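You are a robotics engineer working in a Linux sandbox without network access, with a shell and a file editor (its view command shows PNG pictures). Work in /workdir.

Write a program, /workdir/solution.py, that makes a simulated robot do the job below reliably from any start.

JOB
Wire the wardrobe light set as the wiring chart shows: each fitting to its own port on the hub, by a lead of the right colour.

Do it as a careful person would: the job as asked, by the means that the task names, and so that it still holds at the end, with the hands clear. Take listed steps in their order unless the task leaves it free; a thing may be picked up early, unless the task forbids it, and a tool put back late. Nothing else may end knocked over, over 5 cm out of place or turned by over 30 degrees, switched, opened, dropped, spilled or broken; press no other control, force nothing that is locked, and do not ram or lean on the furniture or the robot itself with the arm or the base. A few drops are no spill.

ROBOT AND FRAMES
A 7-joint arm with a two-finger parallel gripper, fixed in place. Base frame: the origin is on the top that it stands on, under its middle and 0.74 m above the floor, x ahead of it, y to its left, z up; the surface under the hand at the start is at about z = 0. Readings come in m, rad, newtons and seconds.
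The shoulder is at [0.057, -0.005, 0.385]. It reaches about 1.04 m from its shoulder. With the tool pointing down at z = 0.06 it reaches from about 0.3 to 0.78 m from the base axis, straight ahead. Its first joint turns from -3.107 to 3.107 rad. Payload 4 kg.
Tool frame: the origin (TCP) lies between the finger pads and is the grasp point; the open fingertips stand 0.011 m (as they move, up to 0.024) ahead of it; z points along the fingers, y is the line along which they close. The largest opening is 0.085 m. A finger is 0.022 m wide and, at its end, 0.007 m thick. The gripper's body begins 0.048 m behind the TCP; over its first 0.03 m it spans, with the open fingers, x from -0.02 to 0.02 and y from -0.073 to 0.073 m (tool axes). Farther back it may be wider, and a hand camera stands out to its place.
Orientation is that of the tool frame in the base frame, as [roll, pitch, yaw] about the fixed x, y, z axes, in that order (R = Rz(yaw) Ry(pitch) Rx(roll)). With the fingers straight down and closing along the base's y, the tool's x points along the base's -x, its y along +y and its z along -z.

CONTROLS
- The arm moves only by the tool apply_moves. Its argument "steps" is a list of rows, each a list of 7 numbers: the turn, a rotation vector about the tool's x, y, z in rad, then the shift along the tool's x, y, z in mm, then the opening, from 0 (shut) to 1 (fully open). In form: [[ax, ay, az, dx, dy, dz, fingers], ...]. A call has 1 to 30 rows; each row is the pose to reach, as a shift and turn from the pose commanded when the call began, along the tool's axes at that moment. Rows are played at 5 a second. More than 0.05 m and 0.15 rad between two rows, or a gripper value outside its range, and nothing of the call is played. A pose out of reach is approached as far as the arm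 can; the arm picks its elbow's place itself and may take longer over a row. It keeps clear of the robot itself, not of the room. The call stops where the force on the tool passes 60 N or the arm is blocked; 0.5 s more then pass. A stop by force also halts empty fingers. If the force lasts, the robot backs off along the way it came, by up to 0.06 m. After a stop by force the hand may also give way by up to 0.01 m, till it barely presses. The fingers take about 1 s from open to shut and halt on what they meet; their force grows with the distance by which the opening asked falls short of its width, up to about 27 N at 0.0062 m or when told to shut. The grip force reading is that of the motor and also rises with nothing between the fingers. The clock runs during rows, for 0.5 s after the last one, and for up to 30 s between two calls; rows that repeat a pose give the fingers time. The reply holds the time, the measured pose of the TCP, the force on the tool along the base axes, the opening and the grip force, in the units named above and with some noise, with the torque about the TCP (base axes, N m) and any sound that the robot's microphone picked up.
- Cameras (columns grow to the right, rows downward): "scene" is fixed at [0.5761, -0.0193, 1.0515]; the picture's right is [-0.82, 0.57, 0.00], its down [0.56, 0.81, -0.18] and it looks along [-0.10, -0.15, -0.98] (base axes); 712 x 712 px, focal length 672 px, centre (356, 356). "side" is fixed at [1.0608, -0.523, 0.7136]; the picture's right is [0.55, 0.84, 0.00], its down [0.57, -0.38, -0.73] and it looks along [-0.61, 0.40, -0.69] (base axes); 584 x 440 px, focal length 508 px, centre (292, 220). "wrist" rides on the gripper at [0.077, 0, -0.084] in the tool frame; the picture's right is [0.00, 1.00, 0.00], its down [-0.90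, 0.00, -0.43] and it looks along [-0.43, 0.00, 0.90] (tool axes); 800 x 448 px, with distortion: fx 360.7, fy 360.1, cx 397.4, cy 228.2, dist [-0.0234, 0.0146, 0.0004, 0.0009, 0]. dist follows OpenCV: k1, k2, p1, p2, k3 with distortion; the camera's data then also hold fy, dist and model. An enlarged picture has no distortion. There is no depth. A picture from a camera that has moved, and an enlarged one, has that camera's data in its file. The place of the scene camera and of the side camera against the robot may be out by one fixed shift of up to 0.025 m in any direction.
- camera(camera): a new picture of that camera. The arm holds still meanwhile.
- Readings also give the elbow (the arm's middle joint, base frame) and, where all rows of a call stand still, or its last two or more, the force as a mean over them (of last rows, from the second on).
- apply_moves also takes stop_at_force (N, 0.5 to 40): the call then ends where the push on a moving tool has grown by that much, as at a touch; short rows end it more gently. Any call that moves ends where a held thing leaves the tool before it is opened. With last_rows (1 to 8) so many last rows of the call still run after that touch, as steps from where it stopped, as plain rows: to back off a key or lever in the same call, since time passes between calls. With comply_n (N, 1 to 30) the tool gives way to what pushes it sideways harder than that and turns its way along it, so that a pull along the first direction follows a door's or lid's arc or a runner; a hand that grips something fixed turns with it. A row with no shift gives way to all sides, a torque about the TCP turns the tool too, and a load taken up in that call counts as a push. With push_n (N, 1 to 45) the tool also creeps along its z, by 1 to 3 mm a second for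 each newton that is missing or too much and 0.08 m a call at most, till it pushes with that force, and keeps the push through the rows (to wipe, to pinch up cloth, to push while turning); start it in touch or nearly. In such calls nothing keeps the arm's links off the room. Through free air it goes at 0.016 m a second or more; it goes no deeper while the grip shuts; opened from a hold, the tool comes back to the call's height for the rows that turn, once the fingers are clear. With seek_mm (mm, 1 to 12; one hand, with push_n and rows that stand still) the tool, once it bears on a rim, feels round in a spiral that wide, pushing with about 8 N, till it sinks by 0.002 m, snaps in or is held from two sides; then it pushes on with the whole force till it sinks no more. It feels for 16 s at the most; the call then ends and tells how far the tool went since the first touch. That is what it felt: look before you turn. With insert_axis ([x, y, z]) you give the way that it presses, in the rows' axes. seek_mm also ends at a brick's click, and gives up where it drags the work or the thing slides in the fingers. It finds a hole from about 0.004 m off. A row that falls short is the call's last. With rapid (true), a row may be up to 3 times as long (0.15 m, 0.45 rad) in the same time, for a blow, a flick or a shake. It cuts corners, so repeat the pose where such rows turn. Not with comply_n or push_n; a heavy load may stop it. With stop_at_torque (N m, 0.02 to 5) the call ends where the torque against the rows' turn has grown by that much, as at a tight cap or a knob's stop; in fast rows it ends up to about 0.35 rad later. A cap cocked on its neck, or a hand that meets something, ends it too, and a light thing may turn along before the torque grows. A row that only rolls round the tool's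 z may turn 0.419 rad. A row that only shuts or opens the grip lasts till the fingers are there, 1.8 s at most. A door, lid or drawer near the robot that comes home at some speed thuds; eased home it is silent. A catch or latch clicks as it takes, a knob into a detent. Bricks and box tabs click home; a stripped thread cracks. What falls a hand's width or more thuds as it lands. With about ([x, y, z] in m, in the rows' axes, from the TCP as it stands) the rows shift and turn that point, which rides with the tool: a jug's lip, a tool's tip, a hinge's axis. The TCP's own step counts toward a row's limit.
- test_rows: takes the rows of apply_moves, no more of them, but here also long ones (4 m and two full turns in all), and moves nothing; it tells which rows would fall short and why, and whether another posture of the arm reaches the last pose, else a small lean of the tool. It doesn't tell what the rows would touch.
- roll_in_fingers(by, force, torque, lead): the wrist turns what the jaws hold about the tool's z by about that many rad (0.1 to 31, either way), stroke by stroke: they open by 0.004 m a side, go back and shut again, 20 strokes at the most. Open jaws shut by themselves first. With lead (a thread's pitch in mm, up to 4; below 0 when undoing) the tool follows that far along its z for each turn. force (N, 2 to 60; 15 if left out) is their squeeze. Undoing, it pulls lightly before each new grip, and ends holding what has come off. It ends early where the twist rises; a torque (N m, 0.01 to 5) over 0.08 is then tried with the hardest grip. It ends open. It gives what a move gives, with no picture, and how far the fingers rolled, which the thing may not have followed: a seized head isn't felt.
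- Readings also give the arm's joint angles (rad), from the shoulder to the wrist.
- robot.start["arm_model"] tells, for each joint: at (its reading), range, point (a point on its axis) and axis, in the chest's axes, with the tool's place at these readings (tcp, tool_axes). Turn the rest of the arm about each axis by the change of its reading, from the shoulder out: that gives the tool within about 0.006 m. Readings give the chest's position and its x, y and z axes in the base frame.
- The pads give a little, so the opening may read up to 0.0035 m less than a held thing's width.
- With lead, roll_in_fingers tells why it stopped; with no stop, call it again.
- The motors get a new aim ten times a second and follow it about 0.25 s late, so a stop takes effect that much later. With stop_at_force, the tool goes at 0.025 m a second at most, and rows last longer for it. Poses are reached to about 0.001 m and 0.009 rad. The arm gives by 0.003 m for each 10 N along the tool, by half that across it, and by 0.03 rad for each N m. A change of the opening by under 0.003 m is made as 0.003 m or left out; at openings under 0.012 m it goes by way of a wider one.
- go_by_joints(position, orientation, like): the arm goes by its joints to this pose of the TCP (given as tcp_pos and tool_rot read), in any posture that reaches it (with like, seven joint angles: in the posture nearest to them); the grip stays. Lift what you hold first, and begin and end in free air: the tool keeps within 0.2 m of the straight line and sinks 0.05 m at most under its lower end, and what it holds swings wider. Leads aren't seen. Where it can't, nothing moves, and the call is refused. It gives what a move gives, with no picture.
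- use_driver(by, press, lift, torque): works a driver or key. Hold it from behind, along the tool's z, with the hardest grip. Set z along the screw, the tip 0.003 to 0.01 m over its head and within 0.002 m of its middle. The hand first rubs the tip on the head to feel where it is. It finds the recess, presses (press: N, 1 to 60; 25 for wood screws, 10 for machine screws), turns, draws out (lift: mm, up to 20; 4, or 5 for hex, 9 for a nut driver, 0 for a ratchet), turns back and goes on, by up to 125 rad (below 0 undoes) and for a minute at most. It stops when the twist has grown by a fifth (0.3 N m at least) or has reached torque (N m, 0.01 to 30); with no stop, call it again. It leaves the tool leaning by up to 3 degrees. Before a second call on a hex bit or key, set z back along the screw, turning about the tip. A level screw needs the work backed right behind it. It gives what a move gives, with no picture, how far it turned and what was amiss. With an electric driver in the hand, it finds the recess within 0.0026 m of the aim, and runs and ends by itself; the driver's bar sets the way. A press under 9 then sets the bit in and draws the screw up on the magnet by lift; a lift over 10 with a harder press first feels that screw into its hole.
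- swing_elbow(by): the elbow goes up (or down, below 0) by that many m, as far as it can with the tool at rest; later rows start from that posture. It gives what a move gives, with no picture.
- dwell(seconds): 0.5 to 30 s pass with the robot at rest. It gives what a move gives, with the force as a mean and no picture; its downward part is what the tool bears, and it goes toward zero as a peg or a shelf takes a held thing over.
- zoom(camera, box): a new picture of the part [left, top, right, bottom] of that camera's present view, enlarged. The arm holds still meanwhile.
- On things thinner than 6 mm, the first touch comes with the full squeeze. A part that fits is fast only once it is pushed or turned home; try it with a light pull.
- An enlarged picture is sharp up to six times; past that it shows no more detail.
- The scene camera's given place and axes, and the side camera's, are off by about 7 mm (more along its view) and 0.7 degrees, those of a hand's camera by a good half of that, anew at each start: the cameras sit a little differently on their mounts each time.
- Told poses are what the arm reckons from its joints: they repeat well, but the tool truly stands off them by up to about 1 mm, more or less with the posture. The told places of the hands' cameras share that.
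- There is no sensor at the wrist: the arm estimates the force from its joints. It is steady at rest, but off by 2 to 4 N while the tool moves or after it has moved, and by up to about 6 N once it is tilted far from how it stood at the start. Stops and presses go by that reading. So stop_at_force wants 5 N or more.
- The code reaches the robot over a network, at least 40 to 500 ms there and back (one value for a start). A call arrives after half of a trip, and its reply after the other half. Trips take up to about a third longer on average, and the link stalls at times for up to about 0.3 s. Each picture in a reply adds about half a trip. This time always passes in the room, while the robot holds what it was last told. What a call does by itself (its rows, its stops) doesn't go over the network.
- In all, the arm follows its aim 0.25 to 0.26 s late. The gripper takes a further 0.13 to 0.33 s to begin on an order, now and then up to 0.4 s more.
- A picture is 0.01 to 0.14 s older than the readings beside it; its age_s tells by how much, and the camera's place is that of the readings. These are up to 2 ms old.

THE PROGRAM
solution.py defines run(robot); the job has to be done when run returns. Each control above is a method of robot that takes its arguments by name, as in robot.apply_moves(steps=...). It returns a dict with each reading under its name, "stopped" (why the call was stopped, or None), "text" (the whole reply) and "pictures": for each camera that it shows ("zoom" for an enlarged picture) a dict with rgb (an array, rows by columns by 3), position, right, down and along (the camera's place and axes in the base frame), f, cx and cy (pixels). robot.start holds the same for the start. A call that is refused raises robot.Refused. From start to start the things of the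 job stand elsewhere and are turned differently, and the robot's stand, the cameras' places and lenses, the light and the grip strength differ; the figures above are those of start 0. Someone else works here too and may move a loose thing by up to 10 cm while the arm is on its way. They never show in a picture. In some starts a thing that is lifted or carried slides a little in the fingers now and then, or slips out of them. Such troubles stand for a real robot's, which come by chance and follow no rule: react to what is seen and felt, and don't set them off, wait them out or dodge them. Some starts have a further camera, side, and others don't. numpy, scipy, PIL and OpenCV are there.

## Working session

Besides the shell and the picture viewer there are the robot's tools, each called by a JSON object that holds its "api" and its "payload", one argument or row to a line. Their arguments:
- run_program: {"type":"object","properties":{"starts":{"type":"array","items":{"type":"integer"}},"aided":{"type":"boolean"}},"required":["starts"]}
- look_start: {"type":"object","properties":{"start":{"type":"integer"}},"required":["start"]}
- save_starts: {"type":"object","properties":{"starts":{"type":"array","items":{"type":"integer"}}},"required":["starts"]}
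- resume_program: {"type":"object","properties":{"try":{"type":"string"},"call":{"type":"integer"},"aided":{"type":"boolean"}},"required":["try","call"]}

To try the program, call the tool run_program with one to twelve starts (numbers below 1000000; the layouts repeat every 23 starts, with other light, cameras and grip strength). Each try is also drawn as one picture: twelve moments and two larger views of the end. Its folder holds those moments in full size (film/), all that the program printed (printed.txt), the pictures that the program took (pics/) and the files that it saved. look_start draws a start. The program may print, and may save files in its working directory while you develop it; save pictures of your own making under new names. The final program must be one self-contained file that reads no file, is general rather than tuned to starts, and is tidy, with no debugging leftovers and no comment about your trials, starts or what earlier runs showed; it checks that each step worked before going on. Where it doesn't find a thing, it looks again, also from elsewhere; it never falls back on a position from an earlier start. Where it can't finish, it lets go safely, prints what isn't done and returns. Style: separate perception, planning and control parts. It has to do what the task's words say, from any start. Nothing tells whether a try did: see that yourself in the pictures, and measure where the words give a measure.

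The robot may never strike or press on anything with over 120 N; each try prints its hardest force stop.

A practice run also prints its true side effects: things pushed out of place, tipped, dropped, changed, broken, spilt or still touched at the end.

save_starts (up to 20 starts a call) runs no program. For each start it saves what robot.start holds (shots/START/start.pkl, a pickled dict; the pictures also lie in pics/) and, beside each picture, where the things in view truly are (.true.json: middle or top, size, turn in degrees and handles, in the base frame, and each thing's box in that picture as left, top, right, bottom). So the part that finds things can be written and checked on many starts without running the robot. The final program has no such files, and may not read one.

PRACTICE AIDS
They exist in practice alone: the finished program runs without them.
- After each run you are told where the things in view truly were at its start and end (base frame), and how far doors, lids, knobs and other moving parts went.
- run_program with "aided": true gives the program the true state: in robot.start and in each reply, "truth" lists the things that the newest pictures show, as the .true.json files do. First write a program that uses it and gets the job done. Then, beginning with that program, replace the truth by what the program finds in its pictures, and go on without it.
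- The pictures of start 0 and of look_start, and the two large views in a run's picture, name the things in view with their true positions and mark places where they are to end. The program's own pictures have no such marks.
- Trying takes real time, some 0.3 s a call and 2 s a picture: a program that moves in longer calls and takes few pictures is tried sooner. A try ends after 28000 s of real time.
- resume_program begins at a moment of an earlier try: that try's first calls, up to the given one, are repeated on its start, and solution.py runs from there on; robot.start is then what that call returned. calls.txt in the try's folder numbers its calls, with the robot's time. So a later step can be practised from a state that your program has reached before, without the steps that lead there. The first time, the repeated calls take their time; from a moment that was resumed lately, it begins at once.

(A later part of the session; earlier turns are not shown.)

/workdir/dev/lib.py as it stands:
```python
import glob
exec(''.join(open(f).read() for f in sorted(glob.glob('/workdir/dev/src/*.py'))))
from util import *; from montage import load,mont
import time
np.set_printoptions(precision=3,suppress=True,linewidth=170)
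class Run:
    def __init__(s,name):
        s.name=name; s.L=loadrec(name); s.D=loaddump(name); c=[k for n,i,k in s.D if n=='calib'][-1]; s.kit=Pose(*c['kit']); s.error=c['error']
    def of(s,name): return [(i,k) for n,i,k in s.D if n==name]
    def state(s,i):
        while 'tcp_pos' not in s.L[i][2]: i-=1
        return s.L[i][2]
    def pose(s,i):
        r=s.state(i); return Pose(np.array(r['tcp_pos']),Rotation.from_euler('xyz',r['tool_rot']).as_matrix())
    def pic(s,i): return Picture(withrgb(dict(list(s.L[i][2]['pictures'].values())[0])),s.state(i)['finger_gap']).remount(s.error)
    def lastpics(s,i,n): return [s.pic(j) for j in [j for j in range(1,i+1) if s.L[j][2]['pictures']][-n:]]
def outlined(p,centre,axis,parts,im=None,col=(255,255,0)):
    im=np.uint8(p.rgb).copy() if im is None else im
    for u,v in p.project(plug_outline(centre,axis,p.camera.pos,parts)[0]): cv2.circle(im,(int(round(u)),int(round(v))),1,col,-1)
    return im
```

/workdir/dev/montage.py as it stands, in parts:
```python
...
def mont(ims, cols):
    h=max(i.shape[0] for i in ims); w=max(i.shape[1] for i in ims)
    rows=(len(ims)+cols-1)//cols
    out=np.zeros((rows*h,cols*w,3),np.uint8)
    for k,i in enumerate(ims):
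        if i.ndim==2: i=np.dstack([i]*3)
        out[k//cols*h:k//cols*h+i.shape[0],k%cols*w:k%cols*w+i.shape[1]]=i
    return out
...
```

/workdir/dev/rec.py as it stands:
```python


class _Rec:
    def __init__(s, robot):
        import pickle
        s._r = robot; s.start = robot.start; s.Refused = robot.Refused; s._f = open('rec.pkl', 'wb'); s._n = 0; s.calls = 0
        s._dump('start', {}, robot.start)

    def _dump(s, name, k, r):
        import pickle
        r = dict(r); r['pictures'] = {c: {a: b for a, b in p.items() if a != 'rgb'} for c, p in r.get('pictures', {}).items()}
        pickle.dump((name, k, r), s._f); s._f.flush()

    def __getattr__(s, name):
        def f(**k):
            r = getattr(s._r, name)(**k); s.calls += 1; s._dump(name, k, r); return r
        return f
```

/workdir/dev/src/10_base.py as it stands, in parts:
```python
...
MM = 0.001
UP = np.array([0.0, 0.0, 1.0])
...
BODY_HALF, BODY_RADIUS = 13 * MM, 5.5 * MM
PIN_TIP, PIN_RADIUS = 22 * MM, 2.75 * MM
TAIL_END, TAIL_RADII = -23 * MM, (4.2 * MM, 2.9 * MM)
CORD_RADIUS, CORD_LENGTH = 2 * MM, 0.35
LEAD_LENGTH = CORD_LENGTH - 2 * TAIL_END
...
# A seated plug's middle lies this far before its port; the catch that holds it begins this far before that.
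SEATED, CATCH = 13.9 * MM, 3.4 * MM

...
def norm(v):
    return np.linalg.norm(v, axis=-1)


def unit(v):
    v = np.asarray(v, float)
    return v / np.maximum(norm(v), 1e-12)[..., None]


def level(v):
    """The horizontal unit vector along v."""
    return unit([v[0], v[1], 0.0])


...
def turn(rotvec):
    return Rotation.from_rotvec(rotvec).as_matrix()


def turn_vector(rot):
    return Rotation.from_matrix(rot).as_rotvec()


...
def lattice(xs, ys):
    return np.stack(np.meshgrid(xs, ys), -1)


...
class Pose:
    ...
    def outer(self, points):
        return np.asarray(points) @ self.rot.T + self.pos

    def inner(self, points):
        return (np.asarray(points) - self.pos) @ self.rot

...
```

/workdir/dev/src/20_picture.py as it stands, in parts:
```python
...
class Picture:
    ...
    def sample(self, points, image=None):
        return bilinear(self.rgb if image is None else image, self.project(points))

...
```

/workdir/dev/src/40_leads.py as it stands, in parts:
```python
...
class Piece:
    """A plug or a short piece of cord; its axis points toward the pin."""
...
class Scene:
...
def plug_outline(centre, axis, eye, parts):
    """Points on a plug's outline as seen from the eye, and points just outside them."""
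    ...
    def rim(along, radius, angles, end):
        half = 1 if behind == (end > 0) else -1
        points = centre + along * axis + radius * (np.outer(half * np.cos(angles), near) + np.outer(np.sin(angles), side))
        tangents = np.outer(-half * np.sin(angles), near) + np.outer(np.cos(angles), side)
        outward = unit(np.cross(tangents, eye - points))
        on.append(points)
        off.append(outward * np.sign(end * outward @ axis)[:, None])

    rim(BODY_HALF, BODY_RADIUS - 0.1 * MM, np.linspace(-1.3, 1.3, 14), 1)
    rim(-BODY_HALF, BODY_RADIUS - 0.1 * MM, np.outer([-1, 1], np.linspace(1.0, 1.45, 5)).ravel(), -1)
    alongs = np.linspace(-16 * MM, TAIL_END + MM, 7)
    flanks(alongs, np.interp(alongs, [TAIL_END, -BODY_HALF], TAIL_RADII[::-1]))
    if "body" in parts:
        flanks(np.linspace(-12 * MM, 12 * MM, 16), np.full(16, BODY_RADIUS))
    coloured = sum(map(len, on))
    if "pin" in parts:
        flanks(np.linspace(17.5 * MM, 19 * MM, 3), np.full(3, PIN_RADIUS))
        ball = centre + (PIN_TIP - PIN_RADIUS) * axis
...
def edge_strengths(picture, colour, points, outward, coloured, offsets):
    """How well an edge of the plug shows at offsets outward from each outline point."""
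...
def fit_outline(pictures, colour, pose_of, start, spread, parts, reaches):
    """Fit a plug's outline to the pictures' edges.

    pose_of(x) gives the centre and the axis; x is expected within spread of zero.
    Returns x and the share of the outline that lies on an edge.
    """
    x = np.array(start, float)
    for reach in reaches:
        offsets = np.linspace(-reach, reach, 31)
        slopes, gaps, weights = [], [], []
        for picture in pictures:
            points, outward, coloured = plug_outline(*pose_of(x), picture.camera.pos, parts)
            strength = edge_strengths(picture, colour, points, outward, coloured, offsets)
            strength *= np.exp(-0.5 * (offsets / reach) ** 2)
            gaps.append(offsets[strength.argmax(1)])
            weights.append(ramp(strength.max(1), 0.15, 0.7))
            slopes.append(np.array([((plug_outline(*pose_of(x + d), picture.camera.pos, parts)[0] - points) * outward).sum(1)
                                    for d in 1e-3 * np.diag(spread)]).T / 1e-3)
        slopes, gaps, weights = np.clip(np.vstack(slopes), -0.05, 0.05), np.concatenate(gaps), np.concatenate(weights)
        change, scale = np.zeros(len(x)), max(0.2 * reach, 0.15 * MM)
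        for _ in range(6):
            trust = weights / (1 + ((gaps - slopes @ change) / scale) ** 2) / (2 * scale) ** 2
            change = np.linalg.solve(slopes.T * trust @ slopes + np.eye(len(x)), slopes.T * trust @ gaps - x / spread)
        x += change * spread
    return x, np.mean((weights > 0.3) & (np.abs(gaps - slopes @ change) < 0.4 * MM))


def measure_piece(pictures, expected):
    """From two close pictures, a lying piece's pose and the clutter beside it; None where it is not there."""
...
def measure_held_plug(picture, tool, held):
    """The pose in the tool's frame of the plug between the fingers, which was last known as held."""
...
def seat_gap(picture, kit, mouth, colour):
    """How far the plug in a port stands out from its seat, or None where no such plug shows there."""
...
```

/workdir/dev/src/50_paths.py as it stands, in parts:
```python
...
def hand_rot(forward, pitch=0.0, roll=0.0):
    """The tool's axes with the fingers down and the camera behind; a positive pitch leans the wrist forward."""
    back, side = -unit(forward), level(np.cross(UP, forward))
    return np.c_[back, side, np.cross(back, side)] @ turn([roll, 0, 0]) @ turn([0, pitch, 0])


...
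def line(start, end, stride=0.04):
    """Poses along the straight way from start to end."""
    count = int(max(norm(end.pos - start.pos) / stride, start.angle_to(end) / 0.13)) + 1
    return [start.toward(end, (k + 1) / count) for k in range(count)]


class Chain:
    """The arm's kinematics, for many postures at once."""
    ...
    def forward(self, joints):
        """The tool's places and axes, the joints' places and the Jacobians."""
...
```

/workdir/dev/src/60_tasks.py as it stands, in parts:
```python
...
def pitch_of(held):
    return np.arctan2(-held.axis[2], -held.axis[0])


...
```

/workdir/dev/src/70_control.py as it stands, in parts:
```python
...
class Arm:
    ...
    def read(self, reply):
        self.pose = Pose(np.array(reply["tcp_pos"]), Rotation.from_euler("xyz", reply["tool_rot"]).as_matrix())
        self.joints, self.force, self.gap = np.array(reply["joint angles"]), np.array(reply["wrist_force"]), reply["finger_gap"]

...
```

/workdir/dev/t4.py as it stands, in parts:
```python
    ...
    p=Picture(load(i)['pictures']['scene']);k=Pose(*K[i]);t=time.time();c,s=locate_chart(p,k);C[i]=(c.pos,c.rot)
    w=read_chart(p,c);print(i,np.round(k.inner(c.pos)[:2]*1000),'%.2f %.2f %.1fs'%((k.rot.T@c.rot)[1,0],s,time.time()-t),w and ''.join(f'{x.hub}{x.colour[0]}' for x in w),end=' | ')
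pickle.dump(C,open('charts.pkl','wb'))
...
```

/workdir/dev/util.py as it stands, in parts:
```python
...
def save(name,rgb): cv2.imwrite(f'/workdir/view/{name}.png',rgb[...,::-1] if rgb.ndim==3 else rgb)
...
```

View /workdir/view/a.png

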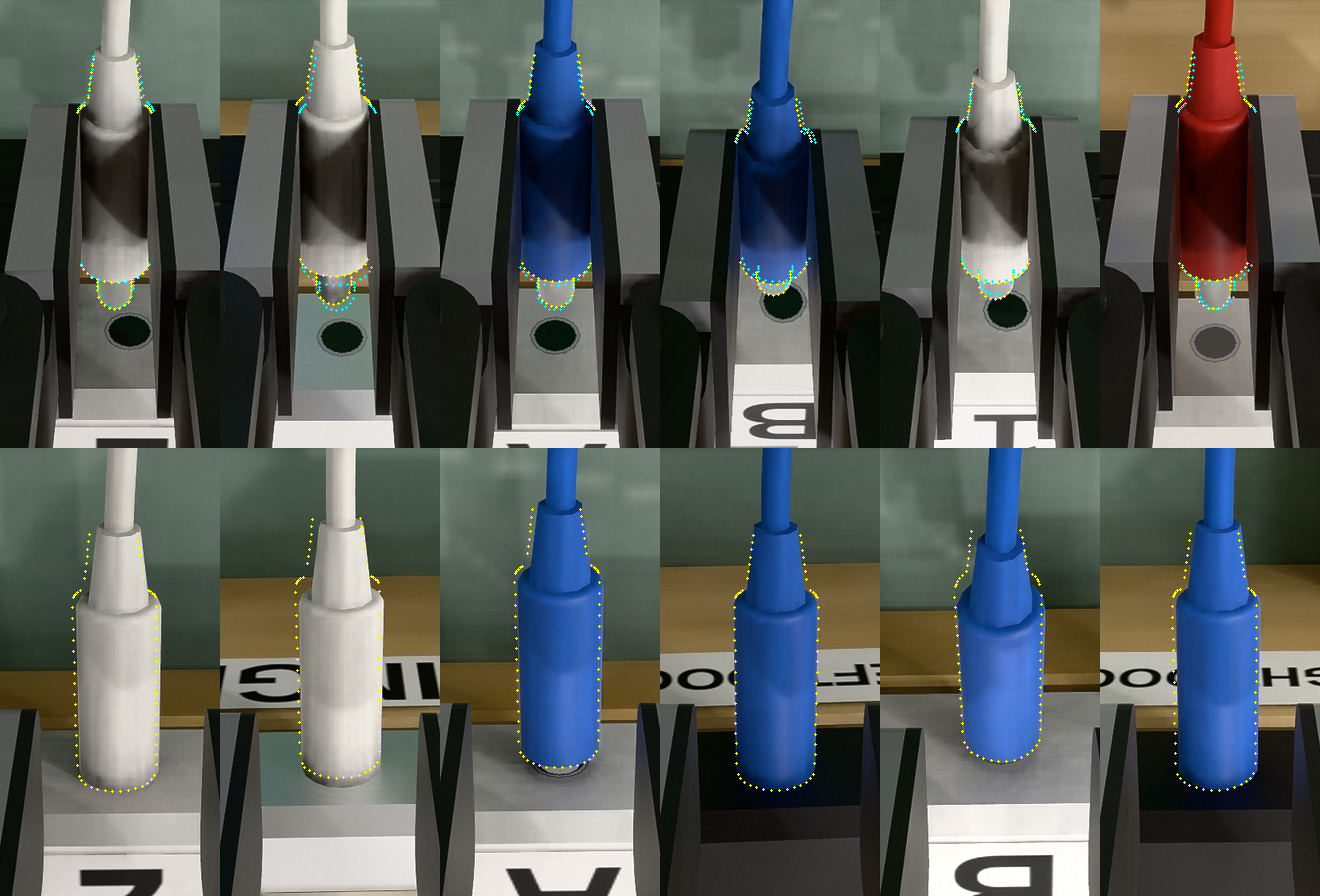

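```bash
cd /workdir/dev; python - <<'E'
from lib import *
R=Run('013'); ims=[]
for i,k in R.of('piece'):
    g=k['got']
    if not g[3] or g[0]=='white' or abs(g[2][2])>.03: continue
    p=R.lastpics(i,2)[0]; ray=unit(p.camera.pos-g[1]); c=g[1]+ray*(0.0055-g[1][2])/ray[2]; a=level(g[2]); sd=np.cross(UP,a)
    G=lattice(np.arange(-30,26,.05),np.arange(-7,7,.05))*MM; im=np.uint8(p.sample(c+G@[a,sd])).copy()
    for t in range(-30,26): cv2.line(im,((t+30)*20,0),((t+30)*20,279 if t%5==0 else 14),(255,255,0),1)
    cv2.putText(im,'%.2f %.2f'%(ray@a,ray@sd),(5,270),0,.6,(255,255,255),1); ims.append(im)
save('a',mont(ims[:3],1))
E
```

```text
(no output)
```

View /workdir/view/a.png

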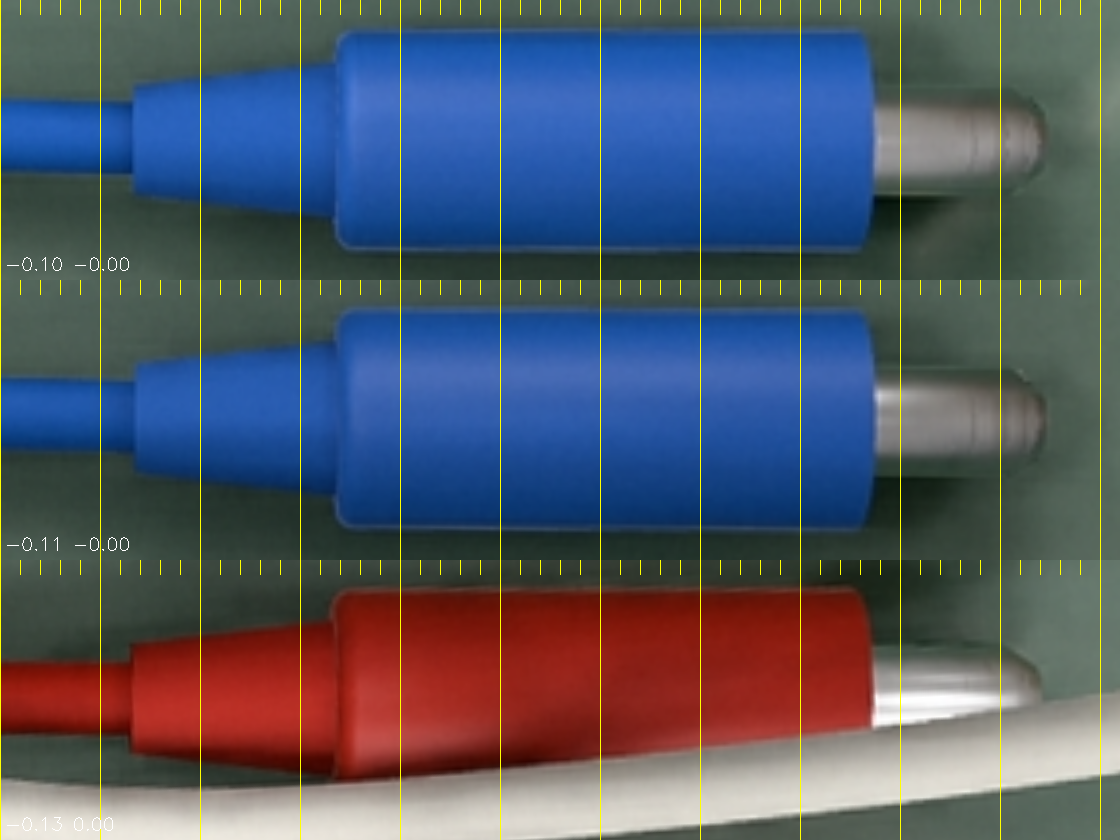

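```bash
cd /workdir/dev; python - <<'E'
s=open('src/10_base.py').read()
s=s.replace("PIN_TIP, PIN_RADIUS = 22 * MM, 2.75 * MM","PIN_TIP, PIN_RADIUS = 22 * MM, 2.6 * MM").replace("(4.2 * MM, 2.9 * MM)","(3.85 * MM, 2.65 * MM)").replace("CORD_RADIUS, CORD_LENGTH = 2 * MM, 0.35","CORD_RADIUS, CORD_LENGTH = 1.8 * MM, 0.36").replace("SEATED, CATCH = 13.9 * MM","SEATED, CATCH = 13.1 * MM")
open('src/10_base.py','w').write(s)
s=open('src/40_leads.py').read()
s=s.replace("rim(BODY_HALF, BODY_RADIUS - 0.1 * MM,","rim(BODY_HALF, BODY_RADIUS - 0.4 * MM,").replace("rim(-BODY_HALF, BODY_RADIUS - 0.1 * MM, np.outer([-1, 1], np.linspace(1.0, 1.45, 5))","rim(-BODY_HALF, BODY_RADIUS - 0.6 * MM, np.outer([-1, 1], np.linspace(1.0, 1.3, 5))").replace("np.linspace(-1.3, 1.3, 14)","np.linspace(-1.1, 1.1, 14)")
open('src/40_leads.py','w').write(s)
E
cat > t5.py <<'E'
from lib import *
R=Run('013')
def resid(p,col,c,a,parts):
    pts,out,n=plug_outline(c,a,p.camera.pos,parts); off=np.linspace(-1.2,1.2,49)*MM
    g=off[edge_strengths(p,col,pts,out,n,off).argmax(1)]*1000
    m=np.median; o=[m(g[:14]),m(g[14:24]),(m(g[24:31])+m(g[31:38]))/2]; k=38
    if 'body' in parts: o.append((m(g[k:k+16])+m(g[k+16:k+32]))/2); k+=32
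    if 'pin' in parts: o+=[(m(g[k:k+3])+m(g[k+3:k+6]))/2,m(g[k+8:k+13])]
    return np.array(o)
A=[]
for i,k in R.of('piece'):
    if not k['got'][3]: continue
    P=R.lastpics(i,2); g,_=measure_piece(P,Piece(*k['expected'])); A.append([resid(p,g.colour,g.centre,g.axis,['body','pin']) for p in P])
print('table front rear tail body pinflank tip\n',np.median(A,0))
for i,k in R.of('gap'):
    p=R.pic(i); g=seat_gap(p,R.kit,k['mouth'],k['colour']); print('gap',k['colour'],g and round(g*1000,1),resid(p,k['colour'],k['mouth']-(SEATED+(g or 0))*R.kit.rot[:,1],R.kit.rot[:,1],['body']))
for i,k in R.of('held'):
    if abs(k['held'][1][1])>1e-9: continue
    p=R.pic(i); T=Pose(*k['tool']); h=Piece(*k['held']); g=measure_held_plug(p,T,h)
    print('held',h.colour,np.round((g.centre-h.centre)*1000,1),'%.3f'%(pitch_of(g)-pitch_of(h)),resid(p,h.colour,T.outer(h.centre),T.rot@h.axis,['pin']))
E
python t5.py
```

```text
table front rear tail body pinflank tip
 [[ 0.025  0.     0.075 -0.1   -0.688 -0.05 ]
 [ 0.013  0.05   0.175 -0.069 -0.275  0.225]]
gap white -0.3 [-0.075 -0.2    0.125  0.1  ]
gap white -0.8 [-0.075  0.1    0.15   0.075]
gap blue 2.3 [ 0.    -0.     0.1    0.075]
gap blue -0.9 [0.1   0.1   0.1   0.025]
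gap blue 1.9 [ 0.    -0.55  -0.075  0.175]
gap blue -0.6 [ 0.075  0.125  0.25  -0.   ]
gap white -0.7 [0.075 0.125 0.15  0.075]
gap white -0.7 [0.05  0.075 0.125 0.1  ]
gap white -1.1 [-0.525  0.05   0.175  0.125]
gap white -0.7 [-0.075  0.15   0.275  0.05 ]
gap red -0.6 [ 0.     0.05   0.15  -0.013]
gap red -0.8 [ 0.    -0.025  0.05  -0.063]
held white [ 0.1 -0.1 -0.5] -0.005 [ 0.15  -0.125  0.025  0.15   0.1  ]
held white [ 2.  -0.5 -0.6] 0.009 [-1.     0.075  0.25   0.125 -0.85 ]
held blue [-0.1 -0.4  0. ] 0.072 [0.5  0.45 0.05 0.4  1.05]
held blue [ 1.9 -0.6 -0.4] -0.003 [-1.1    0.575  0.25  -0.8    0.6  ]
held blue [ 1.2 -0.3 -1.8] 0.043 [ 0.575  0.25   0.175 -0.525  0.9  ]
held blue [ 2.1 -0.2 -2.1] -0.005 [-0.175  0.5    0.325 -0.375  0.75 ]
held white [ 0.4 -0.1 -0.6] 0.050 [ 0.5    0.5   -0.3    1.075  0.75 ]
held white [ 2.4 -0.5 -1.1] -0.006 [-1.1    0.175  0.3    0.025 -1.1  ]
held white [ 2.  -0.7 -2.2] 0.008 [ 0.1   -0.025  0.075  0.2    0.15 ]
held white [ 2.6 -0.7 -2.2] 0.008 [-0.475 -0.175  0.35   0.1   -0.4  ]
held red [ 1.3  0.1 -0.5] 0.075 [-0.275  0.9    0.175  0.275  0.6  ]
held red [ 1.2 -0.4 -0.6] 0.049 [-0.325  0.725  0.225  0.2    0.15 ]
held red [ 1.7 -0.5 -1.1] 0.036 [-0.35   0.55   0.225  0.225  0.1  ]
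```

```bash
cd /workdir/dev; sed -i 's/(3.85 \* MM, 2.65 \* MM)/(4.0 * MM, 2.8 * MM)/' src/10_base.py; cat > stiff.py <<'E'
from lib import *
import sys
A=[];b=[];free=[]
for name in sys.argv[1:]:
    R=Run(name); ch=Chain(R.L[0][2]); cmd=R.pose(0); base=np.zeros(6)
    for i,(n,k,r) in enumerate(R.L):
        if n=='go_by_joints' or r.get('stopped'): cmd=R.pose(i); continue
        if n!='apply_moves': continue
        row=np.array(k['steps'][-1]); cmd=Pose(cmd.outer(row[3:6]*MM),cmd.rot@turn(row[:3])); p=R.pose(i)
        e=np.r_[cmd.pos-p.pos,turn_vector(cmd.rot@p.rot.T)]; F=np.array(r['wrist_force']); M=np.array(r['moment'])
        if norm(F)<4.5: free.append(np.r_[e-base,F]); base=e
        elif norm(F)>7:
            J=ch.forward(np.array([r['joint angles']]))[3][0]; tau=-J.T@np.r_[F,M]; W=np.array([1,1,1,.2,.2,.2])
            A.append(J*tau*W[:,None]); b.append((e-base)*W)
A=np.array(A);b=np.array(b); print(len(A),'free std',np.std(free,0)*[1e3,1e3,1e3,1e3,1e3,1e3,1,1,1])
c=np.linalg.lstsq(A.reshape(-1,7),b.ravel(),rcond=None)[0]; print('K',1/c,'res',np.std(A@c-b,0)*1000,'old',np.std(A@(1/Chain.STIFFNESS)-b,0)*1000,'signal',np.sqrt((b**2).mean(0))*1000)
E
python stiff.py 013; python - <<'E'
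from lib import *
R=Run('013')
for i in list(range(128,140))+list(range(207,214)):
    n,k,r=R.L[i]
    if n=='apply_moves': p=R.pose(i); print(i,len(k['steps']),np.round(R.kit.inner(p.pos)*1000,1),np.round(turn_vector(hand_rot(R.kit.rot[:,1]).T@p.rot),3),np.round(r['wrist_force']@R.kit.rot,1),np.round(r['moment']@R.kit.rot,2),r['t'])
E
```

```text
49 free std [0.564 0.613 0.652 3.165 3.282 3.179 0.823 0.871 0.857]
K [ 1483.067   869.15    538.67    804.854   337.458   624.202 -2375.401] res [0.856 0.873 0.677 0.898 0.711 0.613] old [1.086 0.994 0.691 0.925 0.901 0.605] signal [ 1.585 12.122  2.594  5.176  0.715  1.535]
129 2 [-51.8 -31.3  57.3] [0.002 0.006 0.006] [0.7 0.4 0.4] [-0.04  0.05 -0.13] 242.0
130 2 [-51.1 -29.9  57.2] [-0.004  0.013 -0.003] [0.7 0.4 0.6] [ 0.01  0.06 -0.08] 243.1
131 2 [-51.3 -29.9  57.4] [ 0.002  0.006 -0.004] [0.9 1.3 1.7] [-0.16  0.03 -0.06] 244.3
132 2 [-51.7 -30.9  57.4] [ 0.002  0.006 -0.004] [1.7 1.1 1.1] [-0.12  0.11 -0.03] 245.5
133 18 [-52.  -23.3  56.3] [-0.004  0.015  0.   ] [ 1.3 -9.8 -1.8] [-0.27  0.16 -0.03] 249.9
134 3 [-51.6 -21.2  55.6] [-0.004  0.015  0.002] [  2.3 -12.4  -0.7] [-0.23  0.17 -0.1 ] 251.2
135 3 [-51.8 -20.3  56. ] [-0.007  0.022  0.007] [  1.9 -17.9   0.1] [-0.41  0.   -0.09] 252.6
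136 3 [-51.7 -19.6  55.8] [-0.009  0.024  0.003] [  2.8 -22.5   1.2] [-0.52 -0.05 -0.13] 253.9
137 3 [-51.7 -17.8  56. ] [-0.002  0.02   0.004] [  1.7 -24.3  -1.1] [-0.66 -0.14 -0.14] 255.3
138 3 [-51.6 -17.8  56. ] [-0.006  0.018  0.009] [-1.2  1.3  0.4] [-0.26 -0.25 -0.1 ] 256.7
139 1 [-51.6 -17.8  56. ] [-0.006  0.018  0.009] [-1.3  1.5  0.4] [-0.24 -0.28 -0.09] 258.4
207 2 [-16.2 -36.1  55.5] [ 0.    -0.28  -0.002] [-0.9  0.5  0.7] [-0.14 -0.08 -0.19] 389.2
208 18 [-17.7 -28.2  56.5] [-0.001 -0.264  0.004] [-2.2 -6.1 -1.9] [-0.3  -0.14 -0.07] 393.6
209 3 [-17.4 -26.9  57.7] [ 0.005 -0.259  0.012] [ -1.1 -12.   -0.5] [-0.41 -0.11 -0.06] 394.9
210 3 [-17.7 -25.6  57.3] [ 0.007 -0.256  0.01 ] [  0.2 -16.4   3.4] [-0.47 -0.06 -0.16] 396.2
211 3 [-17.5 -24.7  57.2] [ 0.001 -0.252  0.005] [  0.3 -20.1   2.8] [-0.7   0.04 -0.15] 397.6
212 3 [-17.8 -21.4  57.3] [ 0.003 -0.254  0.01 ] [ -0.5 -20.5   2.5] [-0.71  0.04 -0.12] 399.0
213 3 [-18.  -21.3  57.3] [ 0.007 -0.252  0.015] [ 1.9 -0.6  0.4] [-0.09 -0.08 -0.13] 400.3
```

```bash
cd /workdir; wc -l dev/src/*; cat dev/build.sh; cat dev/src/10_base.py dev/src/20_picture.py
```

```text
  165 dev/src/10_base.py
   76 dev/src/20_picture.py
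  202 dev/src/30_kit.py
  401 dev/src/40_leads.py
  229 dev/src/50_paths.py
  256 dev/src/60_tasks.py
  127 dev/src/70_control.py
  239 dev/src/80_skills.py
  132 dev/src/90_job.py
 1827 total
#!/bin/bash
# build.sh [final]
cd /workdir/dev
if [ "$1" = final ]; then cat src/*.py > ../solution.py; else cat src/*.py rec.py tail.py $2 > ../solution.py; fi
python -c "import ast;ast.parse(open('/workdir/solution.py').read())" && wc -l ../solution.py
"""Wire the wardrobe light set as its chart shows.

Perception finds the kit, reads the chart and locates plugs and cords.
Planning chooses grasps, places and arm paths that keep clear of the room.
Control moves the arm, picks plugs up and pushes them home.
Lengths are in metres, angles in radians and forces in newtons.
"""
import itertools
import re
from collections import Counter
from dataclasses import dataclass, field, replace
from functools import partial

import cv2
import numpy as np
from scipy import ndimage
from scipy.optimize import least_squares, linear_sum_assignment
from scipy.spatial import cKDTree
from scipy.spatial.transform import Rotation

MM = 0.001
UP = np.array([0.0, 0.0, 1.0])

# The kit's frame: origin on the table under the middle of the hub's front face,
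# x along the row of ports, y the way that plugs go in, z up.
HUB_NAMES = ("IN", "A", "B", "1", "2", "3")
FITTING_NAMES = ("LEFT DOOR", "SPOT", "DRIVER", "DRAWER", "RIGHT DOOR", "HINGE")
PORT_NAMES = HUB_NAMES + FITTING_NAMES
PORTS = MM * np.array([[x, 0, 32] for x in (-85, -51, -17, 17, 51, 85)]
                      + [[x, 90, 75] for x in (-225, -140, -40, 65, 150, 228)])
PORT_RADIUS = 3.2 * MM
PLATE_BOX = MM * np.array([[-125, 0, 0], [125, 90, 18]])
HUB_BOX = MM * np.array([[-106, 0, 18], [106, 40, 46]])
BATTEN_BOX = MM * np.array([[-268, 90, 0], [268, 157, 63]])
FITTING_BOXES = [MM * np.array([[x - half, 90, 63], [x + half, 90 + depth, 88]])
                 for x, half, depth in zip(PORTS[6:, 0] / MM, (19, 29, 39, 35, 19, 22), (40, 64, 46, 44, 40, 40))]
DARK_FITTINGS = (0, 4)

# The chart leans back behind the kit; places on it are (across, up its slope).
CHART_FOOT = MM * np.array([0, 167, 0])
CHART_SLOPE = np.array([0.0, np.sin(0.49), np.cos(0.49)])
CHART_HALF_WIDTH, CHART_LENGTH = 210 * MM, 306 * MM
CHART_FITTING_ENDS = np.c_[0.762 * PORTS[6:, 0], np.full(6, 216 * MM)]
CHART_HUB_ENDS = np.c_[1.553 * PORTS[:6, 0], np.full(6, 140 * MM)]

# A plug, measured along its axis from the middle of its body toward the pin.
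BODY_HALF, BODY_RADIUS = 13 * MM, 5.5 * MM
PIN_TIP, PIN_RADIUS = 22 * MM, 2.6 * MM
TAIL_END, TAIL_RADII = -23 * MM, (4.0 * MM, 2.8 * MM)
CORD_RADIUS, CORD_LENGTH = 1.8 * MM, 0.36
LEAD_LENGTH = CORD_LENGTH - 2 * TAIL_END
COLOURS = ("red", "blue", "white")

# A seated plug's middle lies this far before its port; the catch that holds it begins this far before that.
SEATED, CATCH = 13.1 * MM, 3.4 * MM

# The robot's own stand, in the base frame.
STAND_BOXES = [np.array([[-0.11, -0.135, 0.06], [0.12, 0.225, 0.102]]),
               np.array([[-0.10, -0.10, 0.0], [0.10, 0.10, 0.06]]),
               np.array([[-0.10, 0.13, 0.1], [-0.03, 0.20, 1.3]]),
               np.array([[0.01, -0.05, 0.1], [0.11, 0.05, 0.42]])]

# The hand, in the tool's frame: balls (x, y, z, radius) round its body, and points on the nearly shut fingers.
HAND_BALLS = MM * np.array([[0, 0, -75, 36], [0, 42, -75, 24], [0, -42, -75, 24], [0, 0, -120, 42], [0, 0, -165, 46],
                            [85, 0, -100, 30], [62, 25, -160, 28], [62, -25, -160, 28], [-55, 0, -105, 36],
                            [0, 0, -215, 46], [0, 0, -265, 50]])
FINGER_POINTS = MM * np.array([[x, side * y, z] for x in (-11, 11) for side in (-1, 0, 1)
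                               for y, z in ((15, 23), (16, 6), (22, -14), (45, -35))])
FINGERTIP, FINGER_HALF, WRIST_LENGTH = 23.7 * MM, 11 * MM, 0.3095
WIDEST_GAP, PLUG_GAP, CORD_GAP = 85 * MM, 18 * MM, 14 * MM


# ----------------------------------------------------------------------------
# Geometry
# ----------------------------------------------------------------------------

def norm(v):
    return np.linalg.norm(v, axis=-1)


def unit(v):
    v = np.asarray(v, float)
    return v / np.maximum(norm(v), 1e-12)[..., None]


def level(v):
    """The horizontal unit vector along v."""
    return unit([v[0], v[1], 0.0])


def heading(angle):
    return np.stack([np.cos(angle), np.sin(angle), np.zeros(np.shape(angle))], -1)


def bearing(v):
    return np.arctan2(v[..., 1], v[..., 0])


def wrapped(angle):
    return (angle + np.pi) % (2 * np.pi) - np.pi


def at_height(xy, z):
    xy = np.asarray(xy, float)[..., :2]
    return np.concatenate([xy, np.full(xy.shape[:-1] + (1,), z)], -1)


def turn(rotvec):
    return Rotation.from_rotvec(rotvec).as_matrix()


def turn_vector(rot):
    return Rotation.from_matrix(rot).as_rotvec()


def box_distance(points, box):
    """Signed distance of points from a box given by its low and high corner."""
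    outside = np.maximum(box[0] - points, points - box[1])
    return norm(np.maximum(outside, 0)) + np.minimum(outside.max(-1), 0)


def box_between(starts, ends, box):
    """Whether the straight lines from starts to ends pass through a box."""
    low, high = ((corner - starts) / (ends - starts + 1e-12) for corner in box)
    return np.maximum(np.minimum(low, high).max(-1), 0) < np.minimum(np.maximum(low, high).min(-1), 1)


def lattice(xs, ys):
    return np.stack(np.meshgrid(xs, ys), -1)


@dataclass(eq=False)
class Pose:
    pos: np.ndarray
    rot: np.ndarray

    def outer(self, points):
        return np.asarray(points) @ self.rot.T + self.pos

    def inner(self, points):
        return (np.asarray(points) - self.pos) @ self.rot

    def shifted(self, by):
        return Pose(self.pos + by, self.rot)

    def toward(self, other, share):
        swing = turn_vector(self.rot.T @ other.rot)
        return Pose(self.pos + share * (other.pos - self.pos), self.rot @ turn(share * swing))

    def angle_to(self, other):
        return norm(turn_vector(self.rot.T @ other.rot))


BASE = Pose(np.zeros(3), np.eye(3))


def chart_frame(kit):
    across = np.array([1.0, 0.0, 0.0])
    return Pose(kit.outer(CHART_FOOT), kit.rot @ np.c_[across, CHART_SLOPE, np.cross(across, CHART_SLOPE)])


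class Setback(Exception):
    """A step did not work; the robot can look again and try something else."""


# ----------------------------------------------------------------------------
# Perception: pictures
# ----------------------------------------------------------------------------

def bilinear(image, xy):
    """Values of an image at points (x, y), given in an array of any shape."""
    flat = np.asarray(xy, np.float32).reshape(-1, 2)
    rows = np.pad(flat, ((0, -len(flat) % 256), (0, 0))).reshape(-1, 256, 2)
    values = cv2.remap(image, rows, None, cv2.INTER_LINEAR)
    return values.reshape((-1,) + image.shape[2:])[:len(flat)].reshape(np.shape(xy)[:-1] + image.shape[2:])


def ramp(x, zero, one):
    return np.clip((x - zero) / (one - zero), 0, 1)


def disc(radius):
    return cv2.getStructuringElement(cv2.MORPH_ELLIPSE, (2 * int(radius) + 1,) * 2)


class Picture:
    """A picture with its camera; for the hand's camera also the finger gap at the time."""

    def __init__(self, data, gap=None):
        left, _, right = np.linalg.svd(np.array([data["right"], data["down"], data["along"]], float).T)
        self.told = self.camera = Pose(np.array(data["position"], float), left @ right)
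        self.rgb = np.asarray(data["rgb"], np.float32)
        self.focal = np.array([data["f"], data.get("fy", data["f"])])
        self.centre = np.array([data["cx"], data["cy"]]) - 0.5
        self.dist = np.array(data.get("dist", np.zeros(5)), float)
        self.gap = gap

    def remount(self, error):
        """Correct the camera's told pose by a turn and a shift along its own axes."""
        self.camera = Pose(self.told.outer(error[3:]), self.told.rot @ turn(error[:3]))
        return self

    def project(self, points):
        local = self.camera.inner(points)
        depth = np.maximum(local[..., 2], 1e-3)
        x, y = np.clip(local[..., 0] / depth, -4, 4), np.clip(local[..., 1] / depth, -4, 4)
        if self.dist.any():
            k1, k2, p1, p2, k3 = self.dist
            r2 = np.minimum(x * x + y * y, 2.5)
            radial = 1 + r2 * (k1 + r2 * (k2 + r2 * k3))
            x, y = (x * radial + 2 * p1 * x * y + p2 * (r2 + 2 * x * x),
                    y * radial + 2 * p2 * x * y + p1 * (r2 + 2 * y * y))
        return np.stack([x, y], -1) * self.focal + self.centre

    def sample(self, points, image=None):
        return bilinear(self.rgb if image is None else image, self.project(points))

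    def pixel_size(self, points):
        return norm(points - self.camera.pos) / self.focal[0]

    def open_view(self):
        """1 where the gripper does not hide the scene."""
        height, width = self.rgb.shape[:2]
        if self.gap is None:
            return np.ones((height, width), np.float32)
        rays = (lattice(np.arange(width), np.arange(height)) - self.centre) / self.focal
        return np.float32(~behind_gripper(rays, self.gap))

    def hues(self):
        """Log ratios of red and of blue to green, and the log brightness."""
        red, green, blue = cv2.split(np.log(cv2.GaussianBlur(self.rgb, (0, 0), 0.6) + 10))
        return red - green, blue - green, (red + green + blue) / 3


def behind_gripper(rays, gap):
    """Whether rays (x, y at unit depth) of the hand's camera may meet the gripper."""
    across, down = np.abs(rays[..., 0]), rays[..., 1]
    tips = 0.06 + 0.04 * (gap / WIDEST_GAP) ** 2
    outer_edge = 4.6 * gap + np.where(down < 0.29, 0.08 + 0.42 * down, 1.3 * down)
    return (down > tips) & (across > 2.8 * gap - 0.04) & (across < outer_edge)
```

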